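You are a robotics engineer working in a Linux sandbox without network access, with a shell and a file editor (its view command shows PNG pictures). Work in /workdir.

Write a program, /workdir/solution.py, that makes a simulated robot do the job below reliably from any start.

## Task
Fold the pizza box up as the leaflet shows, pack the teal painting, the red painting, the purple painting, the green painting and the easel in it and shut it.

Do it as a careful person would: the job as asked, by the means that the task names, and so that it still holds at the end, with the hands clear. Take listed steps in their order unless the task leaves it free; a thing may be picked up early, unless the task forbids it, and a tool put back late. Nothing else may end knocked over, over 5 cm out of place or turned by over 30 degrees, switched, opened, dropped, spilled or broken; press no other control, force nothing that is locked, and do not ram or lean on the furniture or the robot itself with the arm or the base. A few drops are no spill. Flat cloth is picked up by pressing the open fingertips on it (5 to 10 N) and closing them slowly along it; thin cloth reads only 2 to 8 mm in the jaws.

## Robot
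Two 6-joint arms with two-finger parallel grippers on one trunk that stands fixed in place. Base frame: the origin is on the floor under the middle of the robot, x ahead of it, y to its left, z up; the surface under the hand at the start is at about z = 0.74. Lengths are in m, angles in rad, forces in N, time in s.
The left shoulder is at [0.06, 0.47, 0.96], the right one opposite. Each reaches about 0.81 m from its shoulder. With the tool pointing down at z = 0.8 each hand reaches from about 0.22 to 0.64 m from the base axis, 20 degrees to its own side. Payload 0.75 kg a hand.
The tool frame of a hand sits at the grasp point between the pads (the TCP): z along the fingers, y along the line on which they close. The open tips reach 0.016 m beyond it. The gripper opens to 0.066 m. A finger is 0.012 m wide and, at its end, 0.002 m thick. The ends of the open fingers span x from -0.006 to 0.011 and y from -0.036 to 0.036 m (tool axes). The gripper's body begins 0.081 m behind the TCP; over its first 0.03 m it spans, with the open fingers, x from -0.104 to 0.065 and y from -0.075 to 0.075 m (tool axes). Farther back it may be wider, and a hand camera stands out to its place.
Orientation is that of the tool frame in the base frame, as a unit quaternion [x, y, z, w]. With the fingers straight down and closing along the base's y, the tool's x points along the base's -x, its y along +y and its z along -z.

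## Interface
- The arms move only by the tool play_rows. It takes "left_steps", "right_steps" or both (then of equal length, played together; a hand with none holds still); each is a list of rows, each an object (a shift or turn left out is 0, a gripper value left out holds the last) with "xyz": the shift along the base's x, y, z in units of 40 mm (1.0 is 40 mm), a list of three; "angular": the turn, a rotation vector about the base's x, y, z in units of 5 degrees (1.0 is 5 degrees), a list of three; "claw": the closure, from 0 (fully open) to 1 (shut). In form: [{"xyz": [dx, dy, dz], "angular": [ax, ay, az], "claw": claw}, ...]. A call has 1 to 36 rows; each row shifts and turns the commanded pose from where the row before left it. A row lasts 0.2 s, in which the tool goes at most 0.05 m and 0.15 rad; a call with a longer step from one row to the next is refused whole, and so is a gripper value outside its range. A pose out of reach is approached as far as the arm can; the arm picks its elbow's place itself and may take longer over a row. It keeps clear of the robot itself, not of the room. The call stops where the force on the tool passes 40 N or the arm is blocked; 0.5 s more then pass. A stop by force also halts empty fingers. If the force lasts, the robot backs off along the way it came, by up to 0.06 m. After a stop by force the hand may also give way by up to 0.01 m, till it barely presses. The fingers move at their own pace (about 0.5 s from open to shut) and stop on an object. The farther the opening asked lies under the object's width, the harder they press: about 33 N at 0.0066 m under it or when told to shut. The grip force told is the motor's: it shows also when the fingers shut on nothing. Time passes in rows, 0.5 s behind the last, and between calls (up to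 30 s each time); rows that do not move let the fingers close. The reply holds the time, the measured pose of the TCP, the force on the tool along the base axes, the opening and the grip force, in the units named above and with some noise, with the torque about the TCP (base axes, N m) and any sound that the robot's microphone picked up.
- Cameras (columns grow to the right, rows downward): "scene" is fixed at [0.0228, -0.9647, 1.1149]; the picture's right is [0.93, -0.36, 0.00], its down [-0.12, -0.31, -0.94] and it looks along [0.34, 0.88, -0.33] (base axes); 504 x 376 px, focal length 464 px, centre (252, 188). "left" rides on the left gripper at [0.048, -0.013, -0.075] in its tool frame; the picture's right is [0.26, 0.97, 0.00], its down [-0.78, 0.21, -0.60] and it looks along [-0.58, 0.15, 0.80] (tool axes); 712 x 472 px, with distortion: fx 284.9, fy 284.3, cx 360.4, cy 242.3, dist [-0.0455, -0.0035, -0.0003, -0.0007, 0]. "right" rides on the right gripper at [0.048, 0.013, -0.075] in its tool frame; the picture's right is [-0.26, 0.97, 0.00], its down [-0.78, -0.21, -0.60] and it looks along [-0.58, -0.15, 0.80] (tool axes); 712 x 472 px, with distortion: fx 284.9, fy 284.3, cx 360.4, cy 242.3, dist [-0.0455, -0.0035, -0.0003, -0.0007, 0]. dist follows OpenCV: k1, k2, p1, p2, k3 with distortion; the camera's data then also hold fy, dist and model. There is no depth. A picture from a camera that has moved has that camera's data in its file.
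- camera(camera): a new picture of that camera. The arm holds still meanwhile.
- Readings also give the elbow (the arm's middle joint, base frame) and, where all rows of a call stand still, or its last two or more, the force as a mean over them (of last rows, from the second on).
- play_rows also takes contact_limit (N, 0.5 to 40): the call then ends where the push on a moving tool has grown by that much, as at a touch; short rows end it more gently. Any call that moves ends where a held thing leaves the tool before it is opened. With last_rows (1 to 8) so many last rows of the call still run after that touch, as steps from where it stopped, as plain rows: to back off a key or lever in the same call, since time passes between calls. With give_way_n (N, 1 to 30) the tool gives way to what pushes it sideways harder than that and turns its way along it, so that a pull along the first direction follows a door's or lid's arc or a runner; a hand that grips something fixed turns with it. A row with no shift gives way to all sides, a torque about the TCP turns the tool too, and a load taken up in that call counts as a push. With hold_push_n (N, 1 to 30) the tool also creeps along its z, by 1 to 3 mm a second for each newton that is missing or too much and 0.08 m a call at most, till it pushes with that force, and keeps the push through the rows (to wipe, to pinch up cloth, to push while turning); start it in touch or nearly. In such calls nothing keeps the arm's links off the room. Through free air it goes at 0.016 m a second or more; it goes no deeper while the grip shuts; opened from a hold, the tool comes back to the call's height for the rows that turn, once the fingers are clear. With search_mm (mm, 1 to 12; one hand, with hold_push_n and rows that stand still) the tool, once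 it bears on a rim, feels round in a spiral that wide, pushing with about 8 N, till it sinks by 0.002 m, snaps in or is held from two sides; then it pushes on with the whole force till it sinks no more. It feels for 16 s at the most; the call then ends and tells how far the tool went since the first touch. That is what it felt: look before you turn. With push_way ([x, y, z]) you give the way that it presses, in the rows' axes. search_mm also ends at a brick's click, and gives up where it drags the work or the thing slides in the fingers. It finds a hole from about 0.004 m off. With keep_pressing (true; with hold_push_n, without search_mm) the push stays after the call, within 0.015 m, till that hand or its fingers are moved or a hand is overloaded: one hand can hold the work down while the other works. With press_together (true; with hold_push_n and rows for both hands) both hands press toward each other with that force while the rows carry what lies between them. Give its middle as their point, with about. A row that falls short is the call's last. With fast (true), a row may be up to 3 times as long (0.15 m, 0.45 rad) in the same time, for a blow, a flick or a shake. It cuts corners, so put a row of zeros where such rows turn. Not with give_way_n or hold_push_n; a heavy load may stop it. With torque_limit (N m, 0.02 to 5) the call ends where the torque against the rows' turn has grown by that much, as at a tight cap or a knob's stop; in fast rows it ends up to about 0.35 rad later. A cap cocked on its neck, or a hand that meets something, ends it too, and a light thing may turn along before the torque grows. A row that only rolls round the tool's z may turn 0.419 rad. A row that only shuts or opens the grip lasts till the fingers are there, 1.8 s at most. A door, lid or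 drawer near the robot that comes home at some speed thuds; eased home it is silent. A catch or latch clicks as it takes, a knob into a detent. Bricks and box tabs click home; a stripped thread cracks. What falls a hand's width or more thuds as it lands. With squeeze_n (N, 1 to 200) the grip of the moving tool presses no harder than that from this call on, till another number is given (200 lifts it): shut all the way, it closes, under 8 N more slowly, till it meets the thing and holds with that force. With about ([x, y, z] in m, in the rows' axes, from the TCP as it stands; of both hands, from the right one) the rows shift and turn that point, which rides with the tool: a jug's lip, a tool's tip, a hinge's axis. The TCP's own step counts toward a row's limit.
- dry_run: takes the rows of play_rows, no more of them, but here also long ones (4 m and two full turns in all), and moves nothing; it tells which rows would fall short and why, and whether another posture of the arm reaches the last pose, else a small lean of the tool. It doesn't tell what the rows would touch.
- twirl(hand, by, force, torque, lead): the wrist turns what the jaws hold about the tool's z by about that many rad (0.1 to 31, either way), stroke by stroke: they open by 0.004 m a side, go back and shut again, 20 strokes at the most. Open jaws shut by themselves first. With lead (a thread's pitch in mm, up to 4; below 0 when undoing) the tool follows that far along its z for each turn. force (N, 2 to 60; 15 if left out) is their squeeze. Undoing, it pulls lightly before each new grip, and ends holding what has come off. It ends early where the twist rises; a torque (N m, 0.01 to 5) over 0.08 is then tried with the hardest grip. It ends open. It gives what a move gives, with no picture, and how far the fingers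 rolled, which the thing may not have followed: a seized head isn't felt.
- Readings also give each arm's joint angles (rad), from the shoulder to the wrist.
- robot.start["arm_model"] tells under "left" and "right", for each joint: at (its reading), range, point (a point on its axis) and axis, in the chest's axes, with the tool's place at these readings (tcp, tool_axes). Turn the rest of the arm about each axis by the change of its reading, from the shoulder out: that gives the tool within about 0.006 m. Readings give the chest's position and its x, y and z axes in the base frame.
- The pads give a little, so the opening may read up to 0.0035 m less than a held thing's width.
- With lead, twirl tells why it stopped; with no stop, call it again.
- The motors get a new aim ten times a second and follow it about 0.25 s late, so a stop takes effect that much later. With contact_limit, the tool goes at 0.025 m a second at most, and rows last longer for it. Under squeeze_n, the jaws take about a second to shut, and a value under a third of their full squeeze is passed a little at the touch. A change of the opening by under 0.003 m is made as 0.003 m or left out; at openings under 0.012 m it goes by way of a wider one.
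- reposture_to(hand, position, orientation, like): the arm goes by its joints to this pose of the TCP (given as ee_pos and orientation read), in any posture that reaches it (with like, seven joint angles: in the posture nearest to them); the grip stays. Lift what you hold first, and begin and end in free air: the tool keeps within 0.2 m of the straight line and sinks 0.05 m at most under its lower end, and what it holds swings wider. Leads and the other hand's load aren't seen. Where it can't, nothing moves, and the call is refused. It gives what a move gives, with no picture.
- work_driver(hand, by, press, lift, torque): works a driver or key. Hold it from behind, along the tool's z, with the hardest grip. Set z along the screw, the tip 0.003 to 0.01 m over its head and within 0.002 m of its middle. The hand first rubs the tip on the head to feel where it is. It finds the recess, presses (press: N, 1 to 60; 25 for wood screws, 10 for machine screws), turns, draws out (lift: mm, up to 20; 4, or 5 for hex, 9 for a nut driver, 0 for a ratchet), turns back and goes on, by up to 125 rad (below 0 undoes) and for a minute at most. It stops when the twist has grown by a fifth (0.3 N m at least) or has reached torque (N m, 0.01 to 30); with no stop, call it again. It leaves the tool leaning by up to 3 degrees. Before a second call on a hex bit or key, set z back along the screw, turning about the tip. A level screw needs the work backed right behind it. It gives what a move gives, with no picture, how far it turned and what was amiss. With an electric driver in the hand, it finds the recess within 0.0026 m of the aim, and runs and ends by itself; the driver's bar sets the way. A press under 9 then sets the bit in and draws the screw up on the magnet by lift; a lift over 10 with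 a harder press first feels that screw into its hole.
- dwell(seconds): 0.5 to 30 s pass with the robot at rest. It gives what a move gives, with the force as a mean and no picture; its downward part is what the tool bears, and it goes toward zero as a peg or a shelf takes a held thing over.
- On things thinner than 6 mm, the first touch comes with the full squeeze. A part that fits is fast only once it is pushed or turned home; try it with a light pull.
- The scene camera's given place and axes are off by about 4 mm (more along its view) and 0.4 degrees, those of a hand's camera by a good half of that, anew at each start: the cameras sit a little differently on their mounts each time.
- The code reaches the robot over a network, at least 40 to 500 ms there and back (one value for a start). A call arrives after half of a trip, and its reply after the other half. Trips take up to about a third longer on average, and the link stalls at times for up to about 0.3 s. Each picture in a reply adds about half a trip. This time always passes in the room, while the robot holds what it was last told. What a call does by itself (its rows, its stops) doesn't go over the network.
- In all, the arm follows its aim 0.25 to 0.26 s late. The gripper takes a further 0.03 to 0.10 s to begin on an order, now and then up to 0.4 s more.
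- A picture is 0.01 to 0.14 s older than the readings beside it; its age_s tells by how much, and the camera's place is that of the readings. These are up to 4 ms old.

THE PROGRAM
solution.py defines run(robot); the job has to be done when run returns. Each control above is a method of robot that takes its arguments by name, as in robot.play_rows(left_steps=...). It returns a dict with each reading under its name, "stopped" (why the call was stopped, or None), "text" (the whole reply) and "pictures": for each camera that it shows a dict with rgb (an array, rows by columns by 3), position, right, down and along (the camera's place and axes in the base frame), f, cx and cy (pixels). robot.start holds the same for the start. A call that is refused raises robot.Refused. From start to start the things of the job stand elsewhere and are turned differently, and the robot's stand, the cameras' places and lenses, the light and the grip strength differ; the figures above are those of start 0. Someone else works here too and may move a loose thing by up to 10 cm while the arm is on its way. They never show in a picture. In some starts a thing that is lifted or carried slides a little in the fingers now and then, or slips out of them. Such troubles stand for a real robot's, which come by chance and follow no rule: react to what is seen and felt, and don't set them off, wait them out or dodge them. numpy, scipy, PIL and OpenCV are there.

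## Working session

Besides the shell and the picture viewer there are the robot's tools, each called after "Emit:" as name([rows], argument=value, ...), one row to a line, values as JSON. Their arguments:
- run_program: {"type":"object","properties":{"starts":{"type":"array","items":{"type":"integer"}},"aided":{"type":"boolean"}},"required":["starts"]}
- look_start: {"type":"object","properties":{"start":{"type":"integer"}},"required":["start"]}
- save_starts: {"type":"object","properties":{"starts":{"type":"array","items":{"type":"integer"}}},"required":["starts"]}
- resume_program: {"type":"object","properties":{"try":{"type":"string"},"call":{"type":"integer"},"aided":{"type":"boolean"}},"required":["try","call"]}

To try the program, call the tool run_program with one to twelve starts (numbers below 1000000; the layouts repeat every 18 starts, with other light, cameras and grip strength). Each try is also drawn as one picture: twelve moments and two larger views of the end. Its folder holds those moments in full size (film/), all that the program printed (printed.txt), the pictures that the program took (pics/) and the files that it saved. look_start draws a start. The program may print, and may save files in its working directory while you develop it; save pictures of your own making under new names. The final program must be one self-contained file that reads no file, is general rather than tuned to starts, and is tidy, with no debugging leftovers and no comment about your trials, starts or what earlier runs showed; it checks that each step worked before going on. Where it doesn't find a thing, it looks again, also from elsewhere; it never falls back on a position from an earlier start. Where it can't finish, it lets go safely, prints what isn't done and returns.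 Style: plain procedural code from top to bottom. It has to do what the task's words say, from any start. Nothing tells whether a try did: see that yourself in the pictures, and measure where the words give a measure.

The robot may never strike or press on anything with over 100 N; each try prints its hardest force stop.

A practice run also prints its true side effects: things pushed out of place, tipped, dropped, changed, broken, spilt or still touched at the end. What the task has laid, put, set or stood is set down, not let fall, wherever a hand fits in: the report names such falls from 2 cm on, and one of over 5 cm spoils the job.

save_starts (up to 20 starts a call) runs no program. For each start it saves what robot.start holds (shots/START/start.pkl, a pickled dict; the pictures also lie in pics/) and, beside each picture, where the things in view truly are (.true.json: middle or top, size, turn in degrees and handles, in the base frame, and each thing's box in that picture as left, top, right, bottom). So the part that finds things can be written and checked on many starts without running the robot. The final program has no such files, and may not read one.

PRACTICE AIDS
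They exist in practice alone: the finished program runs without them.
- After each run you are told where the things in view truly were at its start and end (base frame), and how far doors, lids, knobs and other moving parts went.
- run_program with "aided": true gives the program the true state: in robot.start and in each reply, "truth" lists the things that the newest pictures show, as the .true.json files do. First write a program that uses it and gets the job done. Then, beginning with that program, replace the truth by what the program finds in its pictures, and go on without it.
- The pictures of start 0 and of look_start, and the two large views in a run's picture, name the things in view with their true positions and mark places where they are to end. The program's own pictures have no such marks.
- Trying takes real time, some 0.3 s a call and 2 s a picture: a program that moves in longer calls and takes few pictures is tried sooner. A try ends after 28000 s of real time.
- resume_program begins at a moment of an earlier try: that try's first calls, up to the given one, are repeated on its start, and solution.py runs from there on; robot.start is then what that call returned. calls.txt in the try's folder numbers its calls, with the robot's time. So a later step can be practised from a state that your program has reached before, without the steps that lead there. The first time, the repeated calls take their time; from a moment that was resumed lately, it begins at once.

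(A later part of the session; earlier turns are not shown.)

Emit:
run_program(starts=[0,6,11], aided=true)

```text
start 0: the program ran to its end; ended at 504 s after 257 calls; force stops 0; side effects: none; picture: runs/081_start0/film.png
truly, at the start (base frame, m): pizza box middle [0.319, -0.186, 0.741], turned 158.0 degrees; teal painting middle [0.472, 0.347, 0.757], turned 159.0 degrees; pizza box inside top [0.319, -0.187, 0.743], turned 158.0 degrees; red painting middle [0.388, 0.38, 0.757], turned 160.0 degrees; purple painting middle [0.438, 0.259, 0.757], turned 157.0 degrees; green painting middle [0.354, 0.291, 0.757], turned 161.0 degrees; easel middle [0.362, 0.186, 0.758], turned 159.0 degrees; pizza box right front ear middle [0.251, -0.032, 0.741], turned to -0.0 degrees (shut 90.0, open 0.0); pizza box inner wall middle [0.382, -0.028, 0.741], turned to 0.0 degrees (shut 90.0, open 0.0); pizza box wall top middle [0.372, -0.053, 0.741], turned to -0.0 degrees (shut 90.0, open 0.0); pizza box front wall middle [0.362, -0.078, 0.741], turned to -0.0 degrees (shut 90.0, open 0.0); pizza box right side middle [0.207, -0.141, 0.741], turned to 0.0 degrees (shut 90.0, open 0.0); pizza box left front ear middle [0.475, -0.122, 0.741], turned to -0.0 degrees (shut 90.0, open 0.0); mini painting board middle [0.396, 0.275, 0.744], turned 159.0 degrees; pizza box left side middle [0.431, -0.231, 0.741], turned to 0.0 degrees (shut 90.0, open 0.0); pizza box right back ear middle [0.165, -0.248, 0.741], turned to 0.0 degrees (shut 90.0, open 0.0)
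truly, at the end (base frame, m): pizza box middle [0.26, -0.233, 0.742], turned 150.0 degrees; teal painting middle [0.472, 0.347, 0.757], turned 159.0 degrees; pizza box inside top [0.259, -0.234, 0.743], turned 150.0 degrees; red painting middle [0.388, 0.38, 0.757], turned 160.0 degrees; purple painting middle [0.438, 0.259, 0.757], turned 157.0 degrees; green painting middle [0.354, 0.291, 0.757], turned 161.0 degrees; easel middle [0.362, 0.186, 0.758], turned 159.0 degrees; pizza box left side middle [0.364, -0.293, 0.742], turned to -0.0 degrees (shut 90.0, open 0.0); pizza box left back ear middle [0.306, -0.393, 0.742], turned to 0.1 degrees (shut 90.0, open 0.0); pizza box left front ear middle [0.423, -0.192, 0.742], turned to 0.1 degrees (shut 90.0, open 0.0); pizza box back wall middle [0.202, -0.333, 0.742], turned to -0.0 degrees (shut 90.0, open 0.0); pizza box front wall middle [0.318, -0.133, 0.742], turned to 0.0 degrees (shut 90.0, open 0.0); pizza box wall top middle [0.332, -0.109, 0.742], turned to 0.0 degrees (shut 90.0, open 0.0); pizza box inner wall middle [0.345, -0.086, 0.742], turned to 0.0 degrees (shut 90.0, open 0.0); pizza box left lid wing middle [0.24, -0.487, 0.742], turned to 0.0 degrees (shut 90.0, open 0.0); pizza box right side middle [0.156, -0.172, 0.741], turned to 0.0 degrees (shut 90.0, open 0.0)
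truly, parts that move: pizza box right front ear turns from 90 (shut) to 0 (open) degrees: -0 at the start, -0 to -0 on the way, -0 at the end; pizza box inner wall turns from 90 (shut) to 0 (open) degrees: 0 at the start, 0 to 0 on the way, 0 at the end; pizza box wall top turns from 90 (shut) to 0 (open) degrees: -0 at the start, -0 to -0 on the way, 0 at the end; pizza box front wall turns from 90 (shut) to 0 (open) degrees: -0 at the start, -0 to -0 on the way, 0 at the end; pizza box right side turns from 90 (shut) to 0 (open) degrees: 0 at the start, 0 to 0 on the way, 0 at the end; pizza box left front ear turns from 90 (shut) to 0 (open) degrees: -0 at the start, -0 to 0.1 on the way, 0.1 at the end; pizza box left side turns from 90 (shut) to 0 (open) degrees: 0 at the start, -0.1 to 0 on the way, -0 at the end; pizza box right back ear turns from 90 (shut) to 0 (open) degrees: 0 at the start, 0 to 0 on the way, 0 at the end
3] 307 -187 y-22 t0 | 
70 locate 330 -191 y-21 err [ 0.  -2.8 -0.8] n110 s0.98 d1.3 fs -1/-0
-- far side (-1, 0) 0.46
81 slip 0 [131 -13 -12.1][84 -12 -11.0] op47 gf1 F[8 8 4] 304 -190 y-23 t0 | 
85 locate 327 -194 y-21 err [ 0.3 -2.7 -0.8] n112 s0.96 d1.4 fs -1/-0
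-- far side (-1, 0) 0.46
93 slip 0 [129 -15 -11.9][84 -14 -11.1] op45 gf0 F[8 7 5] 302 -193 y-23 t0 | 
97 locate 321 -196 y-22 err [ 0.2 -2.1 -0.8] n109 s0.99 d1.4 fs -1/-0
-- far side (-1, 0) 0.45
107 slip 0 [130 -15 -11.9][84 -14 -10.8] op45 gf1 F[7 7 3] 295 -194 y-23 t0 | 
111 locate 315 -198 y-22 err [ 0.5 -2.1 -0.7] n109 s0.98 d1.3 fs -1/-0
-- far side (-1, 0) 0.45
119 slip 0 [128 -15 -11.8][81 -14 -10.9] op47 gf1 F[7 7 2] 290 -197 y-24 t0 | 
123 locate 311 -202 y-23 err [ 0.7 -1.3 -0.9] n110 s0.98 d1.3 fs -1/-0
-- far side (-1, 0) 0.44
134 slip 0 [129 -14 -11.6][82 -13 -10.6] op48 gf2 F[6 6 2] 284 -201 y-25 t0 | 
138 locate 305 -204 y-23 err [ 0.4 -1.2 -0.8] n109 s0.99 d1.3 fs -1/-0
-- far side (-1, 0) 0.44
148 slip 0 [130 -13 -11.6][83 -12 -10.7] op48 gf1 F[5 7 2] 280 -204 y-25 t0 | 
152 locate 301 -207 y-24 err [ 0.9 -0.2 -0.8] n110 s0.97 d1.3 fs -1/-0
-- far side (-1, 0) 0.43
162 slip 0 [131 -13 -11.2][84 -12 -10.5] op47 gf1 F[6 7 2] 276 -206 y-25 t0 | 
166 locate 298 -209 y-24 err [ 0.7  0.1 -0.9] n108 s0.96 d1.3 fs -1/-0
-- far side (-1, 0) 0.43
174 slip 0 [130 -13 -11.2][84 -12 -10.4] op46 gf0 F[3 3 1] 271 -208 y-26 t0 | 
178 locate 294 -212 y-25 err [ 0.8  0.2 -0.7] n109 s0.97 d1.3 fs -1/-0
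-- far side (-1, 0) 0.42
189 slip 0 [130 -11 -11.1][83 -10 -10.1] op47 gf1 F[7 7 2] 269 -212 y-26 t0 | 
193 locate 292 -215 y-25 err [ 0.7  0.4 -0.7] n109 s0.97 d1.4 fs -1/-0
-- far side (-1, 0) 0.41
202 slip 0 [127 -12 -10.9][82 -11 -10.1] op45 gf1 F[6 6 2] 266 -214 y-27 t0 | 
206 locate 290 -219 y-26 err [ 0.7  0.1 -0.7] n107 s0.96 d1.3 fs -1/-0
-- far side (-1, 0) 0.41
215 slip 0 [130 -16 -10.5][84 -15 -9.7] op46 gf0 F[4 6 2] 264 -219 y-28 t0 | 
219 locate 288 -223 y-27 err [ 1.   0.9 -0.7] n109 s0.96 d1.4 fs -1/-0
-- far side (-1, 0) 0.4
227 slip 0 [128 -12 -10.4][82 -11 -9.7] op46 gf0 F[5 5 2] 262 -223 y-28 t0 | 
231 locate 286 -227 y-27 err [ 0.5  0.4 -0.7] n109 s0.96 d1.3 fs -1/-0
-- far side (-1, 0) 0.39
240 slip 0 [130 -12 -10.4][82 -11 -9.4] op48 gf1 F[6 7 -1] 259 -226 y-29 t0 | 
244 locate 284 -230 y-28 err [ 0.9  1.2 -0.7] n109 s0.94 d1.3 fs -1/-0
-- far side (-1, 0) 0.39
255 slip 0 [131 -11 -10.3][85 -10 -9.7] op46 gf0 F[5 6 0] 258 -230 y-30 t0 | 
FAILED the far side did not stay up

start 6: the program ran to its end; ended at 279 s after 117 calls; force stops 0; side effects: none; picture: runs/081_start6/film.png
truly, at the start (base frame, m): pizza box middle [0.419, -0.271, 0.741], turned 162.0 degrees; teal painting middle [0.296, 0.081, 0.757], turned -73.0 degrees; pizza box inside top [0.418, -0.273, 0.743], turned 162.0 degrees; red painting middle [0.322, -0.005, 0.757], turned -73.0 degrees; purple painting middle [0.387, 0.108, 0.757], turned -75.0 degrees; green painting middle [0.413, 0.022, 0.757], turned -71.0 degrees; easel middle [0.491, 0.092, 0.758], turned -73.0 degrees; pizza box right front ear middle [0.341, -0.122, 0.741], turned to -0.0 degrees (shut 90.0, open 0.0); pizza box right side middle [0.304, -0.234, 0.741], turned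 to 0.0 degrees (shut 90.0, open 0.0); pizza box front wall middle [0.455, -0.161, 0.741], turned to -0.0 degrees (shut 90.0, open 0.0); pizza box wall top middle [0.463, -0.135, 0.741], turned to -0.0 degrees (shut 90.0, open 0.0); pizza box inner wall middle [0.472, -0.109, 0.741], turned to 0.0 degrees (shut 90.0, open 0.0); pizza box right back ear middle [0.269, -0.343, 0.741], turned to 0.0 degrees (shut 90.0, open 0.0); mini painting board middle [0.4, 0.065, 0.744], turned -73.0 degrees; pizza box back wall middle [0.383, -0.381, 0.741], turned to -0.0 degrees (shut 90.0, open 0.0); pizza box left front ear middle [0.57, -0.197, 0.741], turned to -0.0 degrees (shut 90.0, open 0.0)
truly, at the end (base frame, m): pizza box middle [0.402, -0.272, 0.742], turned 162.0 degrees; teal painting middle [0.296, 0.081, 0.757], turned -73.0 degrees; pizza box inside top [0.401, -0.273, 0.743], turned 162.0 degrees; red painting middle [0.322, -0.005, 0.757], turned -73.0 degrees; purple painting middle [0.387, 0.108, 0.757], turned -75.0 degrees; green painting middle [0.413, 0.022, 0.757], turned -71.0 degrees; easel middle [0.491, 0.092, 0.758], turned -73.0 degrees; pizza box back wall middle [0.365, -0.382, 0.742], turned to 0.0 degrees (shut 90.0, open 0.0); pizza box right back ear middle [0.251, -0.343, 0.742], turned to 0.1 degrees (shut 90.0, open 0.0); pizza box right side middle [0.287, -0.234, 0.742], turned to 0.0 degrees (shut 90.0, open 0.0); pizza box left back ear middle [0.462, -0.413, 0.765], turned to -1.4 degrees (shut 90.0, open 0.0); pizza box left side middle [0.498, -0.304, 0.765], turned to 78.3 degrees (shut 90.0, open 0.0); pizza box lid middle [0.33, -0.486, 0.741], turned to -0.0 degrees (shut 90.0, open 0.0); pizza box right lid wing middle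 [0.224, -0.455, 0.742], turned to 0.0 degrees (shut 90.0, open 0.0); pizza box front wall middle [0.438, -0.162, 0.742], turned to 0.0 degrees (shut 90.0, open 0.0); pizza box right front ear middle [0.324, -0.122, 0.742], turned to 0.0 degrees (shut 90.0, open 0.0)
truly, parts that move: pizza box right front ear turns from 90 (shut) to 0 (open) degrees: -0 at the start, -0 to -0 on the way, 0 at the end; pizza box right side turns from 90 (shut) to 0 (open) degrees: 0 at the start, 0 to 0 on the way, 0 at the end; pizza box front wall turns from 90 (shut) to 0 (open) degrees: -0 at the start, -0 to 0.1 on the way, 0 at the end; pizza box wall top turns from 90 (shut) to 0 (open) degrees: -0 at the start, -0 to -0 on the way, -0 at the end; pizza box inner wall turns from 90 (shut) to 0 (open) degrees: 0 at the start, 0 to 0 on the way, -0 at the end; pizza box right back ear turns from 90 (shut) to 0 (open) degrees: 0 at the start, 0 to 0.1 on the way, 0.1 at the end; pizza box back wall turns from 90 (shut) to 0 (open) degrees: -0 at the start, -0 to -0 on the way, 0 at the end; pizza box left front ear turns from 90 (shut) to 0 (open) degrees: -0 at the start, -1.7 to -0 on the way, -1.3 at the end
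board 0.636213552044364 [ 410.   64. -165.]
CHECKPOINT cal call 42 t 106 419 -271 y-18 t0 | 
gauge [5.5 2.2 0.4] matches ['r', 'r', 'r', 'r', 'r', 'r', 'r', 'r', 'r', 'r', 'l', 'l', 'l', 'l', 'l', 'l', 'l'] cpu 12 {'name': 'mini painting board', 'centre': [0.4, 0.065, 0.744], 'size': [0.22, 0.3, 0.009], 'yaw': -73.0, 'tilt': 0, 'foot_top_z': [0.74, 0.749]}
44 locate 424 -269 y-18 err [-0.9 -0.6 -0.2] n95 s0.98 d1.0 fs 1/0
-- far side (-1, 0) 0.35
63 locate 418 -269 y-18 err [-0.4 -0.5 -0.1] n115 s1.00 d1.4 fs 15/16
-- far side (-1, 0) 0.35
82 locate 410 -270 y-18 err [-1.2 -0.6 -0.1] n81 s0.99 d1.5 fs 31/30
-- far side (-1, 0) 0.34
90 lift 43 [110 -2 29.7][78 -1 3.5] op42 gf2 F[6 4 13] 405 -272 y-18 t0 | s90,0
94 locate 408 -270 y-18 err [-0.7 -0.2 -0.1] n85 s0.98 d1.3 fs 46/45
-- far side (-1, 0) 0.33
99 hook 144 op 17.9 [83 -1 14.7][70 -1 3.1] op18 gf2 F[3 -3 20] 402 -272 y-18 t0 | s135,0 fe-2,0 be-2,0
103 locate 414 -273 y-18 err [ 6.9 -3.1 -0.5] n46 s0.69 d1.6 fs 90/78
105 overview 407 -270 y-18 err [ 0.1  0.  -0.1] n307 s0.97 d0.4 fs 79/78
107 locate 420 -275 y-18 err [12.7 -5.2 -0.3] n19 s0.63 d4.9 fs 95/78
109 overview 407 -270 y-18 err [ 0.2 -0.4 -0.2] n310 s0.96 d0.4 fs 79/78
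111 locate 420 -275 y-18 err [12.7 -4.9 -0.4] n33 s0.69 d5.8 fs 94/78
113 overview 407 -270 y-18 err [ 0.2 -0.5 -0.2] n310 s0.96 d0.4 fs 79/78
115 locate 416 -273 y-18 err [ 9.2 -3.4 -0.5] n23 s0.57 d4.9 fs 95/78
117 overview 408 -270 y-18 err [ 0.4 -0.3 -0.1] n306 s0.97 d0.4 fs 79/78
FAILED the box could not be measured

start 11: the program ran to its end; ended at 483 s after 212 calls; force stops 0; side effects: none; picture: runs/081_start11/film.png
truly, at the start (base frame, m): pizza box middle [0.449, -0.374, 0.741], turned -179.0 degrees; teal painting middle [0.337, 0.09, 0.757], turned -61.0 degrees; pizza box inside top [0.449, -0.376, 0.743], turned -179.0 degrees; red painting middle [0.381, 0.011, 0.757], turned -60.0 degrees; purple painting middle [0.419, 0.137, 0.757], turned -62.0 degrees; green painting middle [0.464, 0.058, 0.757], turned -58.0 degrees; easel middle [0.524, 0.144, 0.758], turned -61.0 degrees; mini painting board middle [0.442, 0.097, 0.744], turned -61.0 degrees; pizza box right front ear middle [0.327, -0.259, 0.741], turned to -0.0 degrees (shut 90.0, open 0.0); pizza box inner wall middle [0.446, -0.204, 0.741], turned to 0.0 degrees (shut 90.0, open 0.0); pizza box wall top middle [0.447, -0.231, 0.741], turned to -0.0 degrees (shut 90.0, open 0.0); pizza box front wall middle [0.447, -0.259, 0.741], turned to -0.0 degrees (shut 90.0, open 0.0); pizza box right side middle [0.328, -0.376, 0.741], turned to 0.0 degrees (shut 90.0, open 0.0); pizza box left front ear middle [0.568, -0.255, 0.741], turned to -0.0 degrees (shut 90.0, open 0.0); pizza box left side middle [0.57, -0.373, 0.741], turned to 0.0 degrees (shut 90.0, open 0.0); pizza box right back ear middle [0.33, -0.492, 0.741], turned to 0.0 degrees (shut 90.0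, open 0.0)
truly, at the end (base frame, m): pizza box middle [0.362, -0.307, 0.742], turned 178.0 degrees; teal painting middle [0.337, 0.09, 0.757], turned -61.0 degrees; pizza box inside top [0.362, -0.308, 0.743], turned 178.0 degrees; red painting middle [0.381, 0.011, 0.757], turned -60.0 degrees; purple painting middle [0.419, 0.137, 0.757], turned -62.0 degrees; green painting middle [0.464, 0.058, 0.757], turned -58.0 degrees; easel middle [0.524, 0.144, 0.758], turned -61.0 degrees; pizza box right back ear middle [0.256, -0.417, 0.765], turned to -1.6 degrees (shut 90.0, open 0.0); pizza box right side middle [0.261, -0.302, 0.765], turned to 79.6 degrees (shut 90.0, open 0.0); pizza box back wall middle [0.357, -0.422, 0.742], turned to -0.0 degrees (shut 90.0, open 0.0); pizza box left back ear middle [0.459, -0.426, 0.765], turned to -3.8 degrees (shut 90.0, open 0.0); pizza box left side middle [0.462, -0.311, 0.765], turned to 82.6 degrees (shut 90.0, open 0.0); pizza box right front ear middle [0.266, -0.185, 0.765], turned to -1.5 degrees (shut 90.0, open 0.0); pizza box lid middle [0.353, -0.533, 0.741], turned to 0.0 degrees (shut 90.0, open 0.0); pizza box right lid wing middle [0.242, -0.531, 0.742], turned to 0.0 degrees (shut 90.0, open 0.0); pizza box front wall middle [0.367, -0.191, 0.742], turned to 0.0 degrees (shut 90.0, open 0.0)
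truly, parts that move: pizza box right front ear turns from 90 (shut) to 0 (open) degrees: -0 at the start, -13.2 to -0 on the way, -1.5 at the end; pizza box inner wall turns from 90 (shut) to 0 (open) degrees: 0 at the start, 0 to 0 on the way, -0 at the end; pizza box wall top turns from 90 (shut) to 0 (open) degrees: -0 at the start, -0 to -0 on the way, -0 at the end; pizza box front wall turns from 90 (shut) to 0 (open) degrees: -0 at the start, -0 to 0.2 on the way, 0 at the end; pizza box right side turns from 90 (shut) to 0 (open) degrees: 0 at the start, 0 to 140 on the way, 79.6 at the end; pizza box left front ear turns from 90 (shut) to 0 (open) degrees: -0 at the start, -16.6 to 0.6 on the way, -3.6 at the end; pizza box left side turns from 90 (shut) to 0 (open) degrees: 0 at the start, 0 to 142.7 on the way, 82.6 at the end; pizza box right back ear turns from 90 (shut) to 0 (open) degrees: 0 at the start, -13.2 to 0 on the way, -1.6 at the end
23 s0.99 d0.9 ns 41/40
-- near side (1, 0) 0.25
90 lift 33 [-70 -1 2.9][-94 -1 21.7] op30 gf0 F[-14 -4 28] 462 -373 y1 t0 | s0,113 fe1,0
94 locate 454 -375 y1 err [-0.1 -0.2 -0. ] n118 s0.98 d0.9 ns 58/57
-- near side (1, 0) 0.29
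  STOP 99 stopped in row 25 (right hand): the held thing left the tool; the commanded pose is now th
100 hook 144 op 22.8 [-60 -1 4.7][-77 -1 19.7] op22 gf4 F[2 1 5] 460 -373 y2 t0 | s0,139 fe1,-8 be0,-8
104 locate 451 -375 y1 err [-0.6 -0.3 -0.1] n155 s0.88 d1.0 ns 81/81
106 locate 452 -375 y1 err [ 0.7 -0.6  0.2] n136 s0.96 d0.8 
112 locate 401 -300 y-4 err [0.6 0.8 0.2] n89 s0.98 d1.0 ns 81/80 fs -0/0
-- far side (-1, 0) 0.16
132 locate 392 -301 y-3 err [1.2 0.8 0.3] n100 s0.99 d1.3 ns 81/80 fs 11/13
-- far side (-1, 0) 0.15
151 locate 381 -304 y-3 err [0.5 1.  0.2] n58 s1.00 d1.4 ns 81/80 fs 25/26
-- far side (-1, 0) 0.15
157 lift 46 [129 1 31.9][95 2 3.7] op45 gf0 F[4 -0 14] 372 -305 y-3 t0 | s56,80 fe0,-2 be0,-2
161 locate 362 -305 y-3 err [0.5 0.7 0.1] n53 s1.00 d1.7 ns 81/80 fs 35/35
-- far side (-1, 0) 0.14
168 lift 39 [106 2 27.7][76 2 3.7] op38 gf0 F[6 1 13] 368 -306 y-2 t0 | s96,80 fe0,-2 be0,-2
172 locate 362 -305 y-3 err [0.4 0.6 0.1] n61 s0.98 d1.8 ns 81/80 fs 47/47
-- far side (-1, 0) 0.14
180 hook 144 op 18.3 [85 2 14.9][72 2 3.4] op18 gf0 F[7 2 17] 365 -306 y-3 t0 | s130,80 fe-0,-2 be-0,-2
184 locate 368 -305 y-5 err [12.1  0.8 -1.9] n30 s0.34 d4.7 fs 30/74 ns 81/80
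186 overview 356 -307 y-3 err [ 0.5 -0.3 -0.1] n261 s0.98 d0.5 fs 75/74 ns 80/80
188 locate 355 -306 y-3 err [-0.2  0.1  0.1] n42 s0.89 d3.0 fs 74/74 ns 80/80
-- far side (-1, 0) 0.14
  STOP 192 stopped in row 25 (right hand): the held thing left the tool; the commanded pose is now th
193 hook 150 op 26.4 [70 -0 23.6][51 -0 6.8] op25 gf2 F[1 -2 5] 363 -306 y-3 t0 | s141,80 fe-12,-2 be-12,-2
198 locate 353 -306 y-4 err [-1.5  0.9 -0.4] n31 s0.89 d2.8 fs 81/83 ns 80/80
200 overview 355 -307 y-3 err [ 0.5 -0.3 -0.1] n255 s0.97 d0.5 fs 83/83 ns 80/80
202 locate 353 -306 y-4 err [-1.8  0.8 -0.5] n31 s0.89 d2.7 fs 81/83 ns 80/80
204 overview 355 -307 y-3 err [ 0.4 -0.3 -0.1] n256 s0.96 d0.5 fs 83/83 ns 80/80
206 locate 353 -306 y-4 err [-1.9  0.6 -0.5] n33 s0.89 d3.2 fs 81/83 ns 80/80
208 overview 355 -307 y-3 err [ 0.4 -0.1 -0.1] n255 s0.96 d0.5 fs 83/83 ns 80/80
210 locate 354 -306 y-3 err [-0.6  0.4 -0.1] n34 s0.89 d3.3 fs 81/83 ns 80/80
212 overview 355 -307 y-3 err [ 0.5 -0.1 -0.2] n255 s0.97 d0.5 fs 83/83 ns 80/80
FAILED the box could not be measured
```

```bash
cd /workdir; ls; ls src dev tmp | head -120; wc -l src/*.py; cat mk.sh show.sh last.sh
```

```text
__pycache__
dev
last.sh
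mk.sh
pics
runs
shots
show.sh
solution.py
src
start0
tmp
dev:
boxm.py
e1.py
e2.py
e3.py
kin.py
none.py
x1.py
x10.py
x11.py
x12.py
x13.py
x14.py
x15.py
x16.py
x17.py
x18.py
x19.py
x2.py
x20.py
x21.py
x22.py
x23.py
x24.py
x25.py
x26.py
x27.py
x28.py
x29.py
x3.py
x30.py
x31.py
x32.py
x33.py
x34.py
x35.py
x36.py
x37.py
x4.py
x5.py
x6.py
x7.py
x8.py
x9.py
y1.py

src:
a_core.py
b_box.py
b_track.py
c_survey.py
dev.py
e_fold.py
f_hem.py
g_lid.py

tmp:
a.png
b.png
ba.pkl
ba.py
boards.py
c.png
calib.pkl
calib.py
cam.py
ck51.pkl
e_fold_old.py
f1.txt
f2.txt
feas.py
fr.py
kfit.py
lag.py
lag2.py
lag3.py
layouts.png
layouts.py
m_left_0.png
m_left_1.png
m_right_0.png
m_right_1.png
m_scene_0.png
m_scene_1.png
mont.py
off.py
port.py
rect.py
stiff.py
stiff2.py
stiff3.py
t1.py
t2.py
t3.py
t4.py
t5.py
tr.py
  342 src/a_core.py
  255 src/b_box.py
  113 src/b_track.py
  203 src/c_survey.py
  148 src/dev.py
  417 src/e_fold.py
  154 src/f_hem.py
  146 src/g_lid.py
 1778 total
#!/bin/bash
# usage: mk.sh exp.py [checkpoint.pkl | runfolder call]
cd /workdir
{ cat src/[a-c]_*.py; cat src/[e-y]_*.py 2>/dev/null; cat src/dev.py
if [ -n "$3" ]; then python3 -c "
import pickle,base64
print('CK = %r' % base64.b64encode(pickle.load(open('runs/$2/cks.pkl','rb'))[$3]).decode())"
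elif [ -n "$2" ]; then echo "CK = '$(base64 -w0 $2)'"; else echo "CK = None"; fi
cat $1; } > solution.py
python3 -m py_compile solution.py
#!/bin/bash
# usage: show.sh RUN [pattern]
for d in /workdir/runs/$1_*; do echo "## $d"; grep -E "${2:-.}" $d/printed.txt | cut -c1-${3:-170}; done
#!/bin/bash
d=$(ls -d /workdir/runs/* | tail -1); echo $d; head -${1:-14} $d/printed.txt | cut -c1-${2:-160}
```

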